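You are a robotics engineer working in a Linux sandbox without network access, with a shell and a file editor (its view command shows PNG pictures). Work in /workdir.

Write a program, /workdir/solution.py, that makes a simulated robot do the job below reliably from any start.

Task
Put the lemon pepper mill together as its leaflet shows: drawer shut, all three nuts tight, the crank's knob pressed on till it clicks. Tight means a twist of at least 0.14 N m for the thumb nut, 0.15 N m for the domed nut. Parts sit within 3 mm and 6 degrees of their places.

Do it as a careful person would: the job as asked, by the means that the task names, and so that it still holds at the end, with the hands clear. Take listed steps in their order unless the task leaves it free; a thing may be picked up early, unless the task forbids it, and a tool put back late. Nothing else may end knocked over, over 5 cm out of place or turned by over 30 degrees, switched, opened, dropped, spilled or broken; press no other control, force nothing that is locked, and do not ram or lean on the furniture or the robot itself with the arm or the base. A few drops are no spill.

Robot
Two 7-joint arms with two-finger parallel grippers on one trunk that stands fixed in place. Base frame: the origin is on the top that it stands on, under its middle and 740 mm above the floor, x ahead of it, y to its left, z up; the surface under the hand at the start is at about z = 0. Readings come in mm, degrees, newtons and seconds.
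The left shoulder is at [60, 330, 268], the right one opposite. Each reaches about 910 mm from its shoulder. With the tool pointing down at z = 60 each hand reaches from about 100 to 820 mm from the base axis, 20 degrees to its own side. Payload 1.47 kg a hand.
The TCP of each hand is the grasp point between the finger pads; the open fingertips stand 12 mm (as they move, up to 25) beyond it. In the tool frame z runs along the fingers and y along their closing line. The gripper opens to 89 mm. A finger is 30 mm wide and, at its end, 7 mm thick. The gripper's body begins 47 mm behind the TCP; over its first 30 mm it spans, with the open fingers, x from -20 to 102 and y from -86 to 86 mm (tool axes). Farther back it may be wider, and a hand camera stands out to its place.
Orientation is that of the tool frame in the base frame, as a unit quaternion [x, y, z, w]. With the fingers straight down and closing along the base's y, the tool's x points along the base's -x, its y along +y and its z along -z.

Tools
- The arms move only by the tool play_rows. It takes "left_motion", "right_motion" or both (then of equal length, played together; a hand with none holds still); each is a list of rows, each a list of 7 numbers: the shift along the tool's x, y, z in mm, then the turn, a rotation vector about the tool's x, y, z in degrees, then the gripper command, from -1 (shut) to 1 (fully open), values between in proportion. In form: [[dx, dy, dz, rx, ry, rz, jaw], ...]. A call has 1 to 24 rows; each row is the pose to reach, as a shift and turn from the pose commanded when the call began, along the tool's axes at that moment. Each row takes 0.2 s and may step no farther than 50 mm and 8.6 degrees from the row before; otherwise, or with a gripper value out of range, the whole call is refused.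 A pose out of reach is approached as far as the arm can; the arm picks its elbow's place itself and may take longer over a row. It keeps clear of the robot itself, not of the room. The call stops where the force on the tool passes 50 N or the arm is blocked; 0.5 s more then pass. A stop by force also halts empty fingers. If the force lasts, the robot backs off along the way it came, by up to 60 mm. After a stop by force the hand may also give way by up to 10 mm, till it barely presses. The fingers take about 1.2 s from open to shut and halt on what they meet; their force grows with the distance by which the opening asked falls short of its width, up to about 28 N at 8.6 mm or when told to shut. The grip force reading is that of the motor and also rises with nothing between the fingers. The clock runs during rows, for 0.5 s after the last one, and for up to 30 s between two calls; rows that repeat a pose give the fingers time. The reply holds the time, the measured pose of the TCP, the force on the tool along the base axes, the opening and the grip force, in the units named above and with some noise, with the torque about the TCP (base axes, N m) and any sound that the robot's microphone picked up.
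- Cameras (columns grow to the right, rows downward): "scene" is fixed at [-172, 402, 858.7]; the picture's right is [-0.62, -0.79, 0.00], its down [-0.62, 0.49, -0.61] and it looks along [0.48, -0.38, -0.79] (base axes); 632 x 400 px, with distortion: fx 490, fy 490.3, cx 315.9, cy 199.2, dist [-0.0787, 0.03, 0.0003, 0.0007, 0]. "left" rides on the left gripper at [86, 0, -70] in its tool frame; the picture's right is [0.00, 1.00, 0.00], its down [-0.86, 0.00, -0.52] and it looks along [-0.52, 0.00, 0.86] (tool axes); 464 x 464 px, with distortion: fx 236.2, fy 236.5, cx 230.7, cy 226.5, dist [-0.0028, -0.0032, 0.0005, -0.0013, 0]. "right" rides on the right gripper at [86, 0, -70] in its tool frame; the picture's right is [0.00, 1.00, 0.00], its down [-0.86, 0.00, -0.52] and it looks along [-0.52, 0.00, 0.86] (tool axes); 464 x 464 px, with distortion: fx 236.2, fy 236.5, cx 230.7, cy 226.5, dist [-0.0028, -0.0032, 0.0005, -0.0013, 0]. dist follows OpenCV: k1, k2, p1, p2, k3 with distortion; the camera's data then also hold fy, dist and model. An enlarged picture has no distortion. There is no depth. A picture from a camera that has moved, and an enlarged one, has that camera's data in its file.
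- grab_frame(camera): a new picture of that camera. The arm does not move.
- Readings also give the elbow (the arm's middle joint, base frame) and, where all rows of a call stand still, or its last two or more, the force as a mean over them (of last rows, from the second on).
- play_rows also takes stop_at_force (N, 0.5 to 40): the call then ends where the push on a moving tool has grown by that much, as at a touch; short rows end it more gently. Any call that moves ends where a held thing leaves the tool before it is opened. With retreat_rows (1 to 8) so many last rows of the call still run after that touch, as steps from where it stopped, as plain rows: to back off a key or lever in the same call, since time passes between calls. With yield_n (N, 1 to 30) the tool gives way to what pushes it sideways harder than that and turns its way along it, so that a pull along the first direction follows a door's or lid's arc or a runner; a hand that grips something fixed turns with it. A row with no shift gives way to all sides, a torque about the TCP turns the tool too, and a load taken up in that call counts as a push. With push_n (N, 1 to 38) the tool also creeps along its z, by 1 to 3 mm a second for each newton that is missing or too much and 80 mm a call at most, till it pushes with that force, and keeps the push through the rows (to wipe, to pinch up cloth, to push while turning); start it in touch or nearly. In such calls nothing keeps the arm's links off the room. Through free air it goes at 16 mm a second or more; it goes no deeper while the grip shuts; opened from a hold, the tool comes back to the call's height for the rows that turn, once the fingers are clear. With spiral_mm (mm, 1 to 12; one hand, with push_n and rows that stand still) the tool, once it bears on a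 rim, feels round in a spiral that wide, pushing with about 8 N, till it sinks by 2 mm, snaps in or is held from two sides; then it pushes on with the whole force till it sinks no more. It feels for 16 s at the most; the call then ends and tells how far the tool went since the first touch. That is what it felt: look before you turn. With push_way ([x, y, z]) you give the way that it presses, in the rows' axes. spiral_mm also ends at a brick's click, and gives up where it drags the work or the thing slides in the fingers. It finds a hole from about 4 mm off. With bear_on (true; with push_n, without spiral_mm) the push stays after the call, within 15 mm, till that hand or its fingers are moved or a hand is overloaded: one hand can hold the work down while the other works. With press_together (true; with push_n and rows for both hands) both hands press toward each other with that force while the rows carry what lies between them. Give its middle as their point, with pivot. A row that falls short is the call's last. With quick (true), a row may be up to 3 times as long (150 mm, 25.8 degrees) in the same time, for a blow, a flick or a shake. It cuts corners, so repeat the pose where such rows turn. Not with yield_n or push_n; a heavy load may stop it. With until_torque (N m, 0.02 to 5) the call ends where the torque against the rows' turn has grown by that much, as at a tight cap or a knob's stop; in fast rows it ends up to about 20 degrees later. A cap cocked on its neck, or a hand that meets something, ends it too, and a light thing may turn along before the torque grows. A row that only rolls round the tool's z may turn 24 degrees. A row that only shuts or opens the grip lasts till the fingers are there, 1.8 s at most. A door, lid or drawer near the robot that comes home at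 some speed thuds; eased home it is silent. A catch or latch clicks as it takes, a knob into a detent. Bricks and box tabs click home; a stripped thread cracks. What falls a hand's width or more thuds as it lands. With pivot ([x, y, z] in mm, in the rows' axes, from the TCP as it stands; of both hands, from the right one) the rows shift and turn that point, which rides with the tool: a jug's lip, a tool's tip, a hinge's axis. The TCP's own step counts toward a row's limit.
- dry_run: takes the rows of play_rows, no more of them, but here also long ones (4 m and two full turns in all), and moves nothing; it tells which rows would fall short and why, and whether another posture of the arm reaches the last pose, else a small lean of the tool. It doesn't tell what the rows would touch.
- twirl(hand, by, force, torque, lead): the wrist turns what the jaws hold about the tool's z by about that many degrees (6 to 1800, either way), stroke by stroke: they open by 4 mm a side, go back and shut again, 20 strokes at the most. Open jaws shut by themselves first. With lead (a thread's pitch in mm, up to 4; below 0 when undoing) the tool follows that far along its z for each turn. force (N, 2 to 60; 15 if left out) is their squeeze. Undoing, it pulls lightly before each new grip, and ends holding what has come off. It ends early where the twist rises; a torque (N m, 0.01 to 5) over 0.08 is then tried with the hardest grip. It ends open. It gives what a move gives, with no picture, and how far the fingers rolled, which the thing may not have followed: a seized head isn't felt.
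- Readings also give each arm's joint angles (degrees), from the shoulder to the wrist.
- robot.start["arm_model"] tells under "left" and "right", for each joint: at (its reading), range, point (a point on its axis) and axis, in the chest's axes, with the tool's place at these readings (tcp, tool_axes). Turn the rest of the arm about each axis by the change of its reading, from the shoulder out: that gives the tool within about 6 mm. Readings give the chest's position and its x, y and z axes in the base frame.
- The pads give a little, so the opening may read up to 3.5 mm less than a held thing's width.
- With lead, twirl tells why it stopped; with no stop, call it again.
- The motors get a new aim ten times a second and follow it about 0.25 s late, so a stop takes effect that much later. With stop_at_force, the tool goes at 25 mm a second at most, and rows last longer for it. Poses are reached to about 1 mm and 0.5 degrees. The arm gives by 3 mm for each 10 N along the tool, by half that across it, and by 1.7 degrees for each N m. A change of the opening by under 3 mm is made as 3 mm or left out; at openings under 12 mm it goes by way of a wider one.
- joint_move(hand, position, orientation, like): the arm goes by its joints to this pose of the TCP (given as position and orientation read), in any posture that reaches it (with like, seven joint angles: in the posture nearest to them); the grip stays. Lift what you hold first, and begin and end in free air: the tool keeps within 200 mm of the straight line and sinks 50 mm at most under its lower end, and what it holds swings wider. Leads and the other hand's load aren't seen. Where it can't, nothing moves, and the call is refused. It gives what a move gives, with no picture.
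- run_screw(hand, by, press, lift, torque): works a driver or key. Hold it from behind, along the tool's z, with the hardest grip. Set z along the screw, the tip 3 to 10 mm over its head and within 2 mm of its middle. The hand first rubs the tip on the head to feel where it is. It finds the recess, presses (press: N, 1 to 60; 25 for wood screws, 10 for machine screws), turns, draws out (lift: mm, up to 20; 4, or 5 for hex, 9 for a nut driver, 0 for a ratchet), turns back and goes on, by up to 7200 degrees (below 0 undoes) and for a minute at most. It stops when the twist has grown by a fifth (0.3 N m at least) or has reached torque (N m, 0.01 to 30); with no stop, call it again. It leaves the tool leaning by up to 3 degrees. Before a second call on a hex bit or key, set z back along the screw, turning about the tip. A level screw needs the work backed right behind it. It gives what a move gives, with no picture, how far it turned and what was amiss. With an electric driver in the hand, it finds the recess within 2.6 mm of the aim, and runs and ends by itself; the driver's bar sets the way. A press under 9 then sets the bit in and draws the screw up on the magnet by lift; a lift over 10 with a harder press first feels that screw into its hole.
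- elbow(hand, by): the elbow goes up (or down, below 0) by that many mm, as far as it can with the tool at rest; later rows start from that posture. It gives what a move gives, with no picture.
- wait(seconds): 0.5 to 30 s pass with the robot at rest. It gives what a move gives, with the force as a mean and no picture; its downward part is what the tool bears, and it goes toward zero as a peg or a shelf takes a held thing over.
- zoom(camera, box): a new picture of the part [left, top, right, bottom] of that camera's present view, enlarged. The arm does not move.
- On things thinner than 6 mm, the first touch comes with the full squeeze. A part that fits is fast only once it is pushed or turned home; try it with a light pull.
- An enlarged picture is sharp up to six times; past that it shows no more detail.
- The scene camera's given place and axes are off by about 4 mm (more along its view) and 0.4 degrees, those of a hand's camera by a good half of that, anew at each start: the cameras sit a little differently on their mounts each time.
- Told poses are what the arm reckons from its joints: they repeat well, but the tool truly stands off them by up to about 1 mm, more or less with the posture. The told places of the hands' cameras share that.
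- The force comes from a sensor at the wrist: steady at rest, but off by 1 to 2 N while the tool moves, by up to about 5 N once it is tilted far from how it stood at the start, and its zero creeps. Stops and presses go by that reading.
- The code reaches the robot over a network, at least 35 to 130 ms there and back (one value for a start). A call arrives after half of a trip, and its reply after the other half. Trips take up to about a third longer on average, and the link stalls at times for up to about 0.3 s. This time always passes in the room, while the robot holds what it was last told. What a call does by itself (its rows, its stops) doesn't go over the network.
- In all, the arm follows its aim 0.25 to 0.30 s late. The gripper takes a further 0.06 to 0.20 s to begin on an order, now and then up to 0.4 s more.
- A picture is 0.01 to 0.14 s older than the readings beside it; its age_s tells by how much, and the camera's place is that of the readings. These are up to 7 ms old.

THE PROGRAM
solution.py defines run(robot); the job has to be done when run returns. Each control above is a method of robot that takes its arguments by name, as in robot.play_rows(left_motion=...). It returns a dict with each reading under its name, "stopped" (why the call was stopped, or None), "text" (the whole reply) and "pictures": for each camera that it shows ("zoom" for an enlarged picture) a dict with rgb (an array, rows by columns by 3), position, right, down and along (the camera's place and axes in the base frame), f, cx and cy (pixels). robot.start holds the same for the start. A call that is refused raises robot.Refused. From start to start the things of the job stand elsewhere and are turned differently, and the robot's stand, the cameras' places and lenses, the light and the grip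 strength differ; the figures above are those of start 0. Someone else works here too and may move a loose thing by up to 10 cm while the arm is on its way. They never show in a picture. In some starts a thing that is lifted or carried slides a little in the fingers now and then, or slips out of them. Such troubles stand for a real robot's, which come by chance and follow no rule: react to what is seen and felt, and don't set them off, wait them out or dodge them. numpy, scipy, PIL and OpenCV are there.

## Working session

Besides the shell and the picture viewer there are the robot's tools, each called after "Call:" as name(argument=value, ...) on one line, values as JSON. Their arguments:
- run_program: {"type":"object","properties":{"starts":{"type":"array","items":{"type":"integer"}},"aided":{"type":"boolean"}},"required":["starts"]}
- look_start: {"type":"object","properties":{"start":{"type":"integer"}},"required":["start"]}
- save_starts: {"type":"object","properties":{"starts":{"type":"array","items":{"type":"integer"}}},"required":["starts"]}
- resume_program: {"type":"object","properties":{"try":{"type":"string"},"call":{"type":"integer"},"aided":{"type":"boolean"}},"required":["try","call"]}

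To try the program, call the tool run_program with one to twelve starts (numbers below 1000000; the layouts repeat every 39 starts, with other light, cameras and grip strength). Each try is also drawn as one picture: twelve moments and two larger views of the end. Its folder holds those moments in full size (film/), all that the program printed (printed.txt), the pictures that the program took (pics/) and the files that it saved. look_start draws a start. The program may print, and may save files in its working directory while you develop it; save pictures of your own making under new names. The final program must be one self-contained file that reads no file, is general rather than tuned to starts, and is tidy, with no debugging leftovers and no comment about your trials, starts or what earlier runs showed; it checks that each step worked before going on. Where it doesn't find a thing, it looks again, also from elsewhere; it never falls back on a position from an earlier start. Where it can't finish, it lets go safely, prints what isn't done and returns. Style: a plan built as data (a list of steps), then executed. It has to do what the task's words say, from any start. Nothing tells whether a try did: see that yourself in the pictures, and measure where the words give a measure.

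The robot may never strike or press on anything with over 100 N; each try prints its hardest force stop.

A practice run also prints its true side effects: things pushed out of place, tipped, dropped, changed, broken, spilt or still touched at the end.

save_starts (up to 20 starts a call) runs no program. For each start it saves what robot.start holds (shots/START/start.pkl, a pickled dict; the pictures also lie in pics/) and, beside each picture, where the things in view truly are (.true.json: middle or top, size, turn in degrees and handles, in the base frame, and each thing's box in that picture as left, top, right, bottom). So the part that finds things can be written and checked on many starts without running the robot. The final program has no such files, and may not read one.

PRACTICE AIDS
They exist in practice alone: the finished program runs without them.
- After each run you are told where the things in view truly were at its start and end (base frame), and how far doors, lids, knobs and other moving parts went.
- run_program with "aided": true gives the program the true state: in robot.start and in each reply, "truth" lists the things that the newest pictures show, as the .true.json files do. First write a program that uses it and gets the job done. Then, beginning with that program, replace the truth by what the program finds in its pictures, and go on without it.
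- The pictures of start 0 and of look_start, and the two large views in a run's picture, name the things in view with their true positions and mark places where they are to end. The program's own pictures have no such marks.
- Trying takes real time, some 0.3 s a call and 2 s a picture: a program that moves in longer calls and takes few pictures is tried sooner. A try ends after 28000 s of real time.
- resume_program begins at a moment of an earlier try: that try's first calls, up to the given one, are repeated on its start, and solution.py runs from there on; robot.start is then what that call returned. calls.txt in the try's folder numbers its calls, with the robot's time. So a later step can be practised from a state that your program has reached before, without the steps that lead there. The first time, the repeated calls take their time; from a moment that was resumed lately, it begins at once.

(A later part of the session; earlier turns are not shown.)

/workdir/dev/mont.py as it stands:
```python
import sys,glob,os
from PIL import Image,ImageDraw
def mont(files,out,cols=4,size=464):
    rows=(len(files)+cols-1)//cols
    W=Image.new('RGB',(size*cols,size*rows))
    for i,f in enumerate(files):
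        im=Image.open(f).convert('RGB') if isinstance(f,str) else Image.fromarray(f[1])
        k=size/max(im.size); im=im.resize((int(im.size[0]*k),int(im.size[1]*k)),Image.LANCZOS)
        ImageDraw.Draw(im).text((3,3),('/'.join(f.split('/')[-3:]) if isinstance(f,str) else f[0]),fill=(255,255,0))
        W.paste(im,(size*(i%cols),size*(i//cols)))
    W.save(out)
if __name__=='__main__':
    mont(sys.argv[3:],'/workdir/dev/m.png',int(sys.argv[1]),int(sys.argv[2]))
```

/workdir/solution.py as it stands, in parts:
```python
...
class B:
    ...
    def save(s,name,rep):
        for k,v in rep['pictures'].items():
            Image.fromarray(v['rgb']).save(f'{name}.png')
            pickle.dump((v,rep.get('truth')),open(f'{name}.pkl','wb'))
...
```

```bash
cd /workdir; cat > dev/b2.py <<'E'
import numpy as np, cv2, pickle, os
from scipy.spatial.transform import Rotation as Rot
from PIL import Image
def down(yaw): return (Rot.from_euler('z',yaw,degrees=True)*Rot.from_quat([0,1,0,0])).as_matrix()
def Rz(a): return Rot.from_euler('z',a,degrees=True).as_matrix()
def tip(w): return 12.3-42.04+np.sqrt(55**2-(35.465-(88.8-w)/2)**2)
class A:
    def __init__(s,robot,h,jaw=None):
        s.r=robot; s.h=h; s.take(robot.start); s.jaw=s.w/44.5-1 if jaw is None else jaw
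    def take(s,r,tag=None):
        h=s.h; s.last=r; s.p=np.array(r[h+'_position']); s.R=Rot.from_quat(r[h+'_orientation']).as_matrix(); s.w=r[h+'_gripper_width']
        ex=[l for l in r['text'].split('\n') if not l.startswith(('left_','right_','chest','t:')) and 'joints allow' not in l]
        if tag or ex: print(tag,r['t'],s.p,'yaw %.1f'%s.yaw(),'F',r[h+'_force'],'T',r[h+'_torque'],'w',s.w,r[h+'_grip_force'],'j7',r[h+'_joint angles'][6],ex)
        return r
    def yaw(s): return np.degrees(np.arctan2(-s.R[1,0],-s.R[0,0]))
    def rows(s,rows,tag=None,**kw): return s.take(s.r.play_rows(**{s.h+'_motion':[[float(a) for a in r] for r in rows]},**kw),tag)
    def go(s,p=None,R=None,step=40,tag=None,**kw):
        p=s.p if p is None else np.array(p,float); R=s.R if R is None else R
        while True:
            d=s.R.T@(p-s.p); rv=Rot.from_matrix(s.R.T@R).as_rotvec(degrees=True)
            n=int(max(1,np.ceil(np.linalg.norm(d)/step),np.ceil(np.linalg.norm(rv)/8))); m=min(n,24)
            r=s.rows([[*d*(i+1)/n,*rv*(i+1)/n,s.jaw] for i in range(m)],tag,**kw)
            if r['stopped'] or m==n: return r
    def fine(s,p,R=None,tag='fine'):
        for i in range(5):
            s.go(p,R)
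            if np.linalg.norm((s.p-p)[:2])<.3: break
        print(tag,i,(s.p-p).round(2))
    def z(s,z,**kw): return s.go([*s.p[:2],z],**kw)
    def grip(s,w,tag=None):
        s.jaw=max(-1,min(1,w/44.5-1)); return s.rows([[0]*6+[s.jaw]],tag)
    def jm(s,p,R,like): return s.take(s.r.joint_move(hand=s.h,position=[float(a) for a in p],orientation=list(Rot.from_matrix(R).as_quat()),like=[float(a) for a in like]),'jm')
    def wait(s,tag='wait'): return s.take(s.r.wait(seconds=1),tag)
    def zoom(s,X,size,name):
        p=s.p+s.R@np.array([86,0,-70.]); C=s.R@np.array([[0,1,0],[-.856,0,-.517],[-.517,0,.856]]).T
        v=C.T@(np.array(X)-p); u=np.array([230.7,226.5])+236.2*v[:2]/v[2]; r=min(231,max(38.7,236.2*size/2/v[2])); u=np.clip(u,r,464-r)
        rep=s.r.zoom(camera=s.h,box=[float(u[0]-r),float(u[1]-r),float(u[0]+r),float(u[1]+r)]); v=rep['pictures']['zoom']
        Image.fromarray(v['rgb']).save(f'{name}.png'); pickle.dump((v,rep.get('truth'),s.p,s.R,s.w),open(f'{name}.pkl','wb')); s.T=rep.get('truth'); return rep
    def truth(s,*names):
        T=s.r.grab_frame(camera='scene')['truth']
        for t in T:
            if any(n in t['name'] for n in names): print('   TRUE',t['name'],t['centre'],t['yaw'],t['tilt'],t['foot_top_z'],{k:v for k,v in t.items() if k not in('name','centre','yaw','tilt','foot_top_z','size')})
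        return {t['name']:t for t in T}
E
cat dev/b2.py > solution.py; cat >> solution.py <<'E'
def run(robot):
    print(os.getcwd(),os.path.exists('/workdir/dev/b2.py'))
    l=A(robot,'left'); l.go([200,650,350])
    a=A(robot,'right')
    B=np.array([289.3,43,0]); by=-92.3; RB=Rz(by)
    D=np.array([108.9,164.6,0]); dy=52.8; RD=Rz(dy)
    a.go([250,0,250],down(-110)); g=D+RD@[0,19,0]
    a.go(g+[0,0,200],down(dy+90)); a.grip(72); a.fine(g+[0,0,70],down(dy+90)); a.z(8+tip(56),step=5,stop_at_force=8,tag='dn'); a.wait(); a.grip(0,'grip')
    a.z(100); a.wait(); a.zoom(a.p+[0,0,-10],150,'d_held'); a.truth('drawer')
    a.z(130); a.go([150,100,130],down(-110)); h=8+tip(56)
    a.go(B+RB@[0,-54-84+19-4,130],down(by+90)); a.fine(B+RB@[0,-54-84+19-4,h+8.7],down(by+90)); a.zoom(B+RB@[0,-70,40],200,'d_pre'); a.truth('drawer')
    a.go(B+RB@[0,-48-19,h+8.7],step=3,stop_at_force=4,tag='ins'); a.wait(); a.truth('drawer','box')
    a.grip(72); a.go(a.p+RB@[0,-10,0]); a.z(100); a.truth('drawer','box'); a.grip(0); a.go(B+RB@[0,-48-38-26-16-10,100]); a.z(40); a.wait()
    for k in range(12):
        r=a.go(B+RB@[0,[-120,-105,-98,-95,-93,-92,-91,-90,-89,-88,-87,-86][k],40],step=2,tag='push')
    a.truth('drawer','box')
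    a.go(a.p+RB@[0,-15,0]); a.z(150); a.grip(89); a.zoom(B+RB@[0,-50,40],200,'d_done')
E
```

```text
(no output)
```

Call:
run_program(starts=[37], aided=true)

```text
start 37: the program ran to its end; ended at 84 s after 54 calls; force stops 7, the hardest at 55 N; side effects: none; picture: runs/008_start37/film.png
truly, at the start (base frame, mm): mill box middle [289.0, 43.0, 44.0], turned -92.0 degrees; mill drawer middle [85.0, 182.0, 20.0], turned 53.0 degrees; ring burr middle [371.0, 348.0, 14.0], turned -160.0 degrees; burr shaft middle [289.0, 277.0, 46.0], turned 37.0 degrees; copper hopper middle [378.0, 224.0, 18.0], turned 83.0 degrees; setting collar middle [151.0, -14.0, 7.0], turned 61.0 degrees; crank middle [145.0, -102.0, 12.0], turned -15.0 degrees; thumb nut middle [253.0, -143.0, 8.0], turned 49.0 degrees; thumb nut middle [245.0, -75.0, 8.0], turned 145.0 degrees; domed nut middle [375.0, -27.0, 10.0], turned 98.0 degrees; crank knob middle [421.0, -78.0, 17.0], turned -57.0 degrees; leaflet middle [565.0, 43.0, 133.0], turned -90.0 degrees; juice glass middle [300.0, -360.0, 31.0], turned -90.0 degrees
truly, at the end (base frame, mm): mill box middle [290.0, 42.0, 44.0], turned -93.0 degrees; mill drawer middle [195.0, 51.0, 23.0], turned -98.0 degrees; ring burr middle [371.0, 348.0, 14.0], turned -160.0 degrees; burr shaft middle [289.0, 277.0, 46.0], turned 37.0 degrees; copper hopper middle [378.0, 224.0, 18.0], turned 83.0 degrees; setting collar middle [151.0, -14.0, 7.0], turned 61.0 degrees; crank middle [145.0, -102.0, 12.0], turned -15.0 degrees; thumb nut middle [253.0, -143.0, 8.0], turned 49.0 degrees; thumb nut middle [245.0, -75.0, 8.0], turned 145.0 degrees; domed nut middle [375.0, -27.0, 10.0], turned 98.0 degrees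; crank knob middle [421.0, -78.0, 17.0], turned -57.0 degrees; leaflet middle [565.0, 43.0, 133.0], turned -90.0 degrees
 so far: 4, the hardest at 55 N', 'stopped in row 16 (right hand): the force on the tool passed its limit at 53 N (the readings are from after the stop); the commanded pose is now the measured one']
push 64.8 [176.6  56.3  63. ] yaw 1.3 F [1.1, -1.3, 4.5] T [-0.04, 0.0, -0.01] w 0.0 16.2 j7 -72.6 ['stops so far: 5, the hardest at 55 N', 'stopped in row 16 (right hand): the force on the tool passed its limit at 53 N (the readings are from after the stop); the commanded pose is now the measured one']
push 68.5 [181.   56.2  62.4] yaw 2.6 F [1.0, -1.6, 4.3] T [-0.01, -0.01, 0.0] w 0.0 16.4 j7 -75.8 ['stops so far: 6, the hardest at 55 N', 'stopped in row 16 (right hand): the force on the tool passed its limit at 52 N (the readings are from after the stop); the commanded pose is now the measured one']
push 72.2 [183.8  56.   60.2] yaw 3.8 F [0.2, -0.2, -0.1] T [0.03, 0.01, -0.01] w 0.0 16.5 j7 -79.0 ['stops so far: 7, the hardest at 55 N', 'stopped in row 15 (right hand): the force on the tool passed its limit at 52 N (the readings are from after the stop); the commanded pose is now the measured one']
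push 75.6 [199.5  46.6  41.2] yaw 3.8 F [0.0, -0.1, -0.1] T [0.02, 0.0, 0.0] w 0.0 16.9 j7 -80.1 ['stops so far: 7, the hardest at 55 N']
push 76.4 [199.2  46.5  40. ] yaw 3.8 F [0.1, -0.1, 0.1] T [0.0, 0.01, 0.0] w 0.0 16.4 j7 -80.0 ['stops so far: 7, the hardest at 55 N']
push 77.4 [200.   47.   39.8] yaw 3.8 F [-0.2, -0.1, -0.2] T [0.0, -0.03, 0.0] w 0.0 16.6 j7 -80.1 ['stops so far: 7, the hardest at 55 N']
push 78.3 [201.5  46.5  39.9] yaw 3.8 F [-0.1, -0.1, 0.0] T [0.01, -0.03, 0.0] w 0.0 15.9 j7 -80.4 ['stops so far: 7, the hardest at 55 N']
push 79.1 [202.2  46.7  39.8] yaw 3.8 F [-0.3, -0.2, -0.1] T [0.03, -0.05, -0.01] w 0.0 16.8 j7 -80.5 ['stops so far: 7, the hardest at 55 N']
push 79.9 [203.7  46.1  39.8] yaw 3.8 F [-0.2, 0.0, 0.0] T [-0.01, -0.03, 0.0] w 0.0 16.4 j7 -80.7 ['stops so far: 7, the hardest at 55 N']
   TRUE mill box [290.0, 42.0, 44.0] -93.0 0 [0.0, 88.0] {}
   TRUE mill drawer [195.0, 51.0, 23.0] -98.0 6 [-2.0, 49.0] {}
None 80.9 [188.1  46.4  40.6] yaw 3.8 F [0.0, -0.2, -0.1] T [0.03, 0.0, -0.01] w 0.0 16.3 j7 -78.5 ['stops so far: 7, the hardest at 55 N']
None 82.1 [188.1  47.  150.2] yaw 3.8 F [-0.2, -0.1, 0.2] T [0.02, -0.03, 0.0] w 0.0 16.5 j7 -83.1 ['stops so far: 7, the hardest at 55 N']
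None 84.1 [188.3  46.9 149.9] yaw 3.8 F [-0.1, -0.1, -0.2] T [0.02, -0.02, -0.01] w 88.3 0.2 j7 -83.2 ['stops so far: 7, the hardest at 55 N']
```

```bash
cd /workdir; D=$(ls -d runs/*|tail -1); head -24 $D/printed.txt | cut -c1-260; python3 dev/mont.py 3 464 $D/d_*.png; tail -1 $D/calls.txt
```

```text
/workdir/runs/008_start37 True
fine 4 [-0.37  0.11  0.4 ]
dn 19.2 [ 93.1 176.3  30.1] yaw 143.2 F [0.0, -0.2, -0.1] T [0.04, 0.0, 0.0] w 72.0 0.0 j7 144.4 []
wait 20.8 [ 93.1 176.3  30.4] yaw 143.2 F [-0.1, -0.2, -0.1] T [0.02, -0.02, 0.01] w 72.0 0.1 j7 144.4 []
grip 22.8 [ 93.1 176.3  30.5] yaw 143.2 F [0.0, -0.1, 0.1] T [0.03, 0.0, 0.01] w 56.4 26.8 j7 144.4 []
wait 25.4 [ 93.2 176.4  99.3] yaw 143.2 F [0.1, -0.2, -0.7] T [0.02, 0.0, 0.0] w 56.4 27.4 j7 138.5 []
   TRUE mill drawer [85.0, 182.0, 89.0] 53.0 0 [69.0, 108.0] {}
fine 4 [ 0.6   0.06 -0.15]
   TRUE mill drawer [177.0, 48.0, 28.0] -93.0 0 [8.0, 47.0] {}
ins 39.8 [176.1  47.7  38.5] yaw -2.3 F [0.0, 0.0, -0.6] T [0.0, 0.01, 0.0] w 56.4 27.3 j7 -62.4 ["stopped in row 5 (right hand): the force on the tool changed by as much as was asked; the commanded pose now lies on the row's line, as far along as the tool got
wait 41.4 [176.2  47.7  38.6] yaw -2.3 F [0.0, 0.0, -0.5] T [0.0, 0.02, 0.0] w 56.4 27.3 j7 -62.4 []
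   TRUE mill box [289.0, 43.0, 44.0] -92.0 0 [0.0, 88.0] {}
   TRUE mill drawer [186.0, 47.0, 28.0] -93.0 0 [8.0, 47.0] {}
   TRUE mill box [289.0, 43.0, 44.0] -92.0 0 [0.0, 88.0] {}
   TRUE mill drawer [184.0, 47.0, 23.0] -92.0 5 [-2.0, 47.0] {}
None 48.8 [150.2  50.2  64.3] yaw -2.4 F [0.1, -0.9, 3.7] T [-0.02, 0.01, 0.0] w 9.7 0.0 j7 -61.8 ['stops so far: 1, the hardest at 50 N', 'stopped in row 2 (right hand): the force on the tool passed its limit at 50 N (the readings are from after the stop); th
wait 50.4 [150.4  50.4  64.1] yaw -2.4 F [-0.4, 1.1, 2.8] T [0.01, 0.04, 0.0] w 6.0 0.1 j7 -61.8 ['stops so far: 1, the hardest at 50 N']
push 53.9 [160.2  53.8  63.7] yaw -2.2 F [0.4, -1.2, 3.8] T [-0.05, -0.04, -0.01] w 0.0 20.0 j7 -63.6 ['stops so far: 2, the hardest at 55 N', 'stopped in row 15 (right hand): the force on the tool passed its limit at 55 N (the readings are from after the stop
push 57.4 [165.8  55.3  64. ] yaw -1.4 F [0.4, -1.3, 4.8] T [-0.03, -0.03, -0.02] w 0.0 16.4 j7 -66.0 ['stops so far: 3, the hardest at 55 N', 'stopped in row 15 (right hand): the force on the tool passed its limit at 53 N (the readings are from after the stop
push 61.0 [170.4  55.9  63.6] yaw 0.1 F [0.6, -1.7, 4.6] T [-0.02, -0.01, -0.01] w 0.0 16.4 j7 -69.1 ['stops so far: 4, the hardest at 55 N', 'stopped in row 16 (right hand): the force on the tool passed its limit at 53 N (the readings are from after the stop)
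push 64.8 [176.6  56.3  63. ] yaw 1.3 F [1.1, -1.3, 4.5] T [-0.04, 0.0, -0.01] w 0.0 16.2 j7 -72.6 ['stops so far: 5, the hardest at 55 N', 'stopped in row 16 (right hand): the force on the tool passed its limit at 53 N (the readings are from after the stop); 
push 68.5 [181.   56.2  62.4] yaw 2.6 F [1.0, -1.6, 4.3] T [-0.01, -0.01, 0.0] w 0.0 16.4 j7 -75.8 ['stops so far: 6, the hardest at 55 N', 'stopped in row 16 (right hand): the force on the tool passed its limit at 52 N (the readings are from after the stop); 
push 72.2 [183.8  56.   60.2] yaw 3.8 F [0.2, -0.2, -0.1] T [0.03, 0.01, -0.01] w 0.0 16.5 j7 -79.0 ['stops so far: 7, the hardest at 55 N', 'stopped in row 15 (right hand): the force on the tool passed its limit at 52 N (the readings are from after the stop);
push 75.6 [199.5  46.6  41.2] yaw 3.8 F [0.0, -0.1, -0.1] T [0.02, 0.0, 0.0] w 0.0 16.9 j7 -80.1 ['stops so far: 7, the hardest at 55 N']
54 84.2 s zoom
```

View /workdir/dev/m.png

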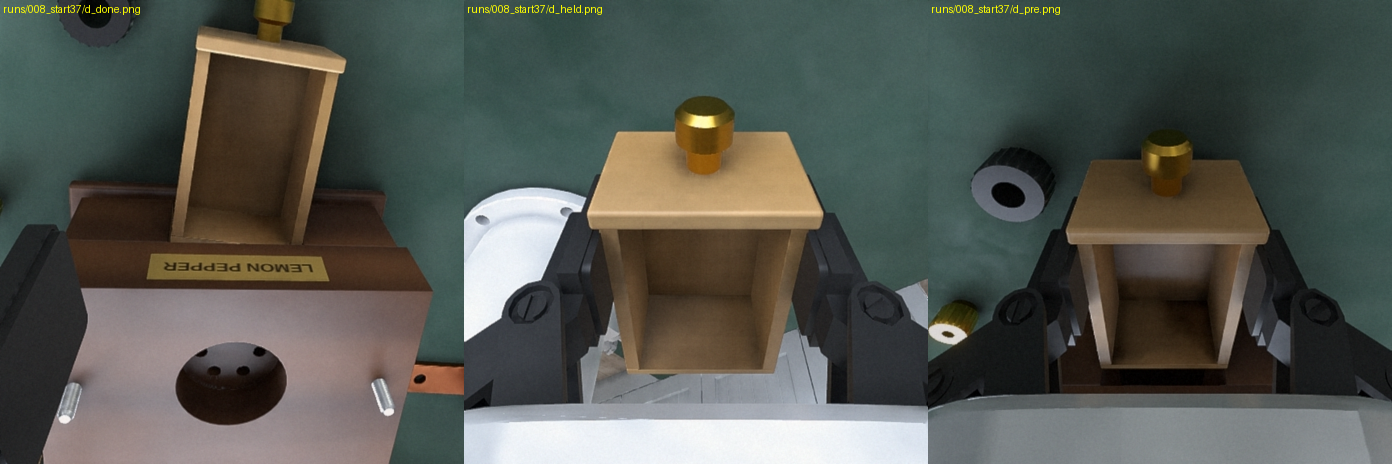

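```bash
cd /workdir; cat dev/b2.py > solution.py; cat >> solution.py <<'E'
def run(robot):
    np.set_printoptions(precision=2,suppress=True,linewidth=200)
    l=A(robot,'left'); l.go([200,650,350])
    a=A(robot,'right'); R=down(-90)
    f=lambda E:' '.join('(%.1f %.1f %.1f)'%tuple(e) for e in E)
    for P in ([300,50,200],[380,-150,200],[350,220,200]):
        P=np.array(P,float)
        a.go(P+[0,0,30],R); E=[]
        for k in range(7): t=P+[0,0,21-3*k]; a.go(t,R); E.append(a.p-t)
        print('A',f(E)); E=[]
        a.go(P+[20,0,30],R)
        for k in range(7): a.go(P,R); E.append(a.p-P)
        print('B',f(E)); E=[]
        for step in(1,3):
          a.go(P+[0,20,30],R);a.go(P,R);E=[]
          for k in range(6):
            d=a.R.T@(P-a.p); o=a.R.T@np.array([2,2,2.]); a.rows([[*(d+o),0,0,0,1]]*2+[[*(d+o*(step-1-i)/step),0,0,0,1] for i in range(step)]); E.append(a.p-P)
          a.wait(None); E.append(a.p-P)
          a.rows([[0,0,i*1.5,0,0,0,1] for i in range(1,5)]); E.append(a.p-P+[0,0,6])
          print('C',f(E)); E=[]
        for k in range(12): a.rows([[.25,0,0,0,0,0,1]]); E.append(a.p-P+[0,0,6])
        print('D',f(E));E=[]
        for k in range(12): a.rows([[0,.25,0,0,0,0,1]]); E.append(a.p-P+[0,0,6])
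        print('D',f(E))
E
```

```text
(no output)
```

Call:
run_program(starts=[37], aided=true)

```text
start 37: the program ran to its end; ended at 191 s after 181 calls; force stops 0; side effects: none; picture: runs/009_start37/film.png
truly, at the start (base frame, mm): mill box middle [289.0, 43.0, 44.0], turned -92.0 degrees; mill drawer middle [85.0, 182.0, 20.0], turned 53.0 degrees; ring burr middle [371.0, 348.0, 14.0], turned -160.0 degrees; burr shaft middle [289.0, 277.0, 46.0], turned 37.0 degrees; copper hopper middle [378.0, 224.0, 18.0], turned 83.0 degrees; setting collar middle [151.0, -14.0, 7.0], turned 61.0 degrees; crank middle [145.0, -102.0, 12.0], turned -15.0 degrees; thumb nut middle [253.0, -143.0, 8.0], turned 49.0 degrees; thumb nut middle [245.0, -75.0, 8.0], turned 145.0 degrees; domed nut middle [375.0, -27.0, 10.0], turned 98.0 degrees; crank knob middle [421.0, -78.0, 17.0], turned -57.0 degrees; leaflet middle [565.0, 43.0, 133.0], turned -90.0 degrees; juice glass middle [300.0, -360.0, 31.0], turned -90.0 degrees
truly, at the end (base frame, mm): mill box middle [289.0, 43.0, 44.0], turned -92.0 degrees; mill drawer middle [85.0, 182.0, 20.0], turned 53.0 degrees; ring burr middle [371.0, 348.0, 14.0], turned -160.0 degrees; burr shaft middle [289.0, 277.0, 46.0], turned 37.0 degrees; copper hopper middle [378.0, 224.0, 18.0], turned 83.0 degrees; setting collar middle [151.0, -14.0, 7.0], turned 61.0 degrees; crank middle [145.0, -102.0, 12.0], turned -15.0 degrees; thumb nut middle [253.0, -143.0, 8.0], turned 49.0 degrees; thumb nut middle [245.0, -75.0, 8.0], turned 145.0 degrees; domed nut middle [375.0, -27.0, 10.0], turned 98.0 degrees; crank knob middle [421.0, -78.0, 17.0], turned -57.0 degrees; leaflet middle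 [565.0, 43.0, 133.0], turned -90.0 degrees
A (0.3 0.2 0.2) (0.2 0.5 0.1) (0.3 -0.9 -0.3) (-0.6 0.1 0.3) (0.6 0.5 0.0) (-0.2 -0.7 -0.2) (0.1 0.7 0.4)
B (-0.7 0.2 0.3) (0.4 0.2 0.1) (0.3 0.2 -1.0) (0.0 0.2 0.8) (0.2 0.0 0.0) (0.2 0.0 0.1) (-1.0 -0.3 -0.1)
C (0.2 0.3 0.1) (0.2 0.2 0.1) (-0.2 -0.2 0.2) (-0.2 -0.2 -0.1) (-0.3 -0.2 0.2) (0.5 0.3 -0.2) (0.3 0.2 -0.5) (0.6 0.4 -0.8)
C (-0.3 -0.2 -0.5) (0.9 0.2 -0.7) (-0.4 -0.3 0.4) (0.0 0.5 0.1) (-0.4 0.4 -0.1) (0.2 -0.9 0.4) (0.2 -0.8 0.3) (0.6 -0.5 -0.2)
D (0.6 -0.5 0.0) (0.6 -0.5 0.0) (0.5 0.6 0.0) (0.4 0.7 0.0) (0.4 0.7 0.0) (0.4 0.7 0.0) (0.4 0.7 0.0) (0.4 0.7 0.0) (-0.4 1.5 0.0) (-0.3 1.5 0.0) (-0.3 1.5 -0.1) (-0.3 1.5 0.0)
D (0.8 2.1 -0.1) (0.7 2.1 -0.1) (0.7 2.2 -0.1) (0.7 2.2 -0.1) (0.7 2.2 -0.1) (0.7 2.2 -0.1) (1.7 2.4 -0.1) (1.7 2.4 -0.1) (1.7 2.4 -0.1) (1.7 2.4 -0.1) (1.7 2.4 -0.1) (3.1 1.8 -0.1)
A (-0.3 -0.5 0.4) (0.2 -0.5 0.2) (0.1 -0.3 -0.1) (-0.3 0.9 -0.3) (0.3 -0.5 0.3) (-0.3 0.3 0.0) (0.3 -0.4 0.0)
B (-0.1 0.3 -0.2) (0.2 0.1 0.1) (0.3 0.1 0.0) (-0.6 0.1 0.1) (0.2 -0.1 -0.5) (0.2 0.5 1.2) (0.2 -0.8 -0.1)
C (-0.8 0.1 -0.3) (0.9 0.4 0.0) (0.0 -0.1 -0.1) (-0.5 -0.2 0.5) (-0.3 0.1 -0.3) (0.8 0.5 -0.3) (-0.1 0.1 -0.3) (0.3 0.2 -0.5)
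C (0.5 0.3 0.7) (0.0 -0.1 -0.8) (-0.2 -0.1 0.0) (0.4 0.1 0.4) (0.0 -0.4 0.3) (0.5 0.2 -0.6) (0.4 0.3 -0.6) (0.1 0.2 -0.3)
D (0.1 0.2 -0.3) (0.1 0.2 -0.3) (-0.1 1.3 -0.3) (-0.1 1.2 -0.3) (-0.1 1.2 -0.3) (-0.1 1.2 -0.3) (-0.1 1.2 -0.3) (-0.7 1.9 0.0) (-0.6 1.8 -0.1) (-0.6 1.8 -0.1) (-0.7 1.8 -0.1) (-0.7 1.8 -0.1)
D (0.5 2.4 -0.4) (0.5 2.4 -0.4) (0.5 2.4 -0.4) (0.5 2.4 -0.4) (0.5 2.4 -0.4) (1.4 2.9 -0.5) (1.4 2.9 -0.4) (1.4 2.9 -0.4) (1.4 2.9 -0.4) (1.4 2.9 -0.4) (1.4 2.9 -0.4) (2.2 3.0 -0.5)
A (0.7 0.5 -0.1) (-0.5 -0.1 -0.5) (0.2 0.4 0.3) (0.4 -0.8 0.6) (-0.8 0.2 -0.1) (-0.1 0.3 -0.1) (0.7 -0.6 -0.2)
B (1.8 0.0 1.6) (-1.6 0.5 -0.9) (-0.2 0.2 0.0) (0.1 -0.8 0.0) (0.3 0.0 0.0) (0.3 0.7 -0.5) (0.0 -0.3 0.5)
C (1.0 1.0 0.8) (-0.5 -0.6 0.3) (0.0 0.6 -0.6) (0.5 -0.2 0.0) (-0.2 -0.2 -0.2) (-0.1 -0.2 0.1) (-0.1 -0.1 0.4) (0.1 0.2 0.1)
C (-0.2 0.9 -0.3) (0.2 0.0 0.2) (0.2 -0.2 0.1) (0.1 -0.1 0.0) (0.3 -0.1 -0.1) (-0.5 -0.3 0.4) (-0.4 -0.4 0.3) (-0.3 0.2 0.1)
D (-0.4 0.2 0.3) (-0.4 0.2 0.2) (-0.8 1.0 0.1) (-0.8 1.0 0.1) (-0.8 1.0 0.1) (-0.7 1.0 0.1) (-0.8 1.0 0.1) (-0.8 1.0 0.1) (-0.3 2.5 0.2) (-0.3 2.5 0.1) (-0.3 2.5 0.2) (-0.3 2.5 0.2)
D (-0.3 2.5 0.2) (-0.3 2.5 0.2) (-0.3 2.5 0.1) (-0.3 2.5 0.2) (0.8 3.0 0.1) (0.7 3.0 0.0) (0.7 3.0 0.0) (0.7 3.0 0.0) (0.7 3.0 0.0) (1.7 2.9 0.0) (1.6 2.9 0.0) (1.6 3.0 0.0)
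```

```bash
cd /workdir; D=$(ls -d runs/*|tail -1); head -7 $D/printed.txt
```

```text
A (0.3 0.2 0.2) (0.2 0.5 0.1) (0.3 -0.9 -0.3) (-0.6 0.1 0.3) (0.6 0.5 0.0) (-0.2 -0.7 -0.2) (0.1 0.7 0.4)
B (-0.7 0.2 0.3) (0.4 0.2 0.1) (0.3 0.2 -1.0) (0.0 0.2 0.8) (0.2 0.0 0.0) (0.2 0.0 0.1) (-1.0 -0.3 -0.1)
C (0.2 0.3 0.1) (0.2 0.2 0.1) (-0.2 -0.2 0.2) (-0.2 -0.2 -0.1) (-0.3 -0.2 0.2) (0.5 0.3 -0.2) (0.3 0.2 -0.5) (0.6 0.4 -0.8)
C (-0.3 -0.2 -0.5) (0.9 0.2 -0.7) (-0.4 -0.3 0.4) (0.0 0.5 0.1) (-0.4 0.4 -0.1) (0.2 -0.9 0.4) (0.2 -0.8 0.3) (0.6 -0.5 -0.2)
D (0.6 -0.5 0.0) (0.6 -0.5 0.0) (0.5 0.6 0.0) (0.4 0.7 0.0) (0.4 0.7 0.0) (0.4 0.7 0.0) (0.4 0.7 0.0) (0.4 0.7 0.0) (-0.4 1.5 0.0) (-0.3 1.5 0.0) (-0.3 1.5 -0.1) (-0.3 1.5 0.0)
D (0.8 2.1 -0.1) (0.7 2.1 -0.1) (0.7 2.2 -0.1) (0.7 2.2 -0.1) (0.7 2.2 -0.1) (0.7 2.2 -0.1) (1.7 2.4 -0.1) (1.7 2.4 -0.1) (1.7 2.4 -0.1) (1.7 2.4 -0.1) (1.7 2.4 -0.1) (3.1 1.8 -0.1)
A (-0.3 -0.5 0.4) (0.2 -0.5 0.2) (0.1 -0.3 -0.1) (-0.3 0.9 -0.3) (0.3 -0.5 0.3) (-0.3 0.3 0.0) (0.3 -0.4 0.0)
```

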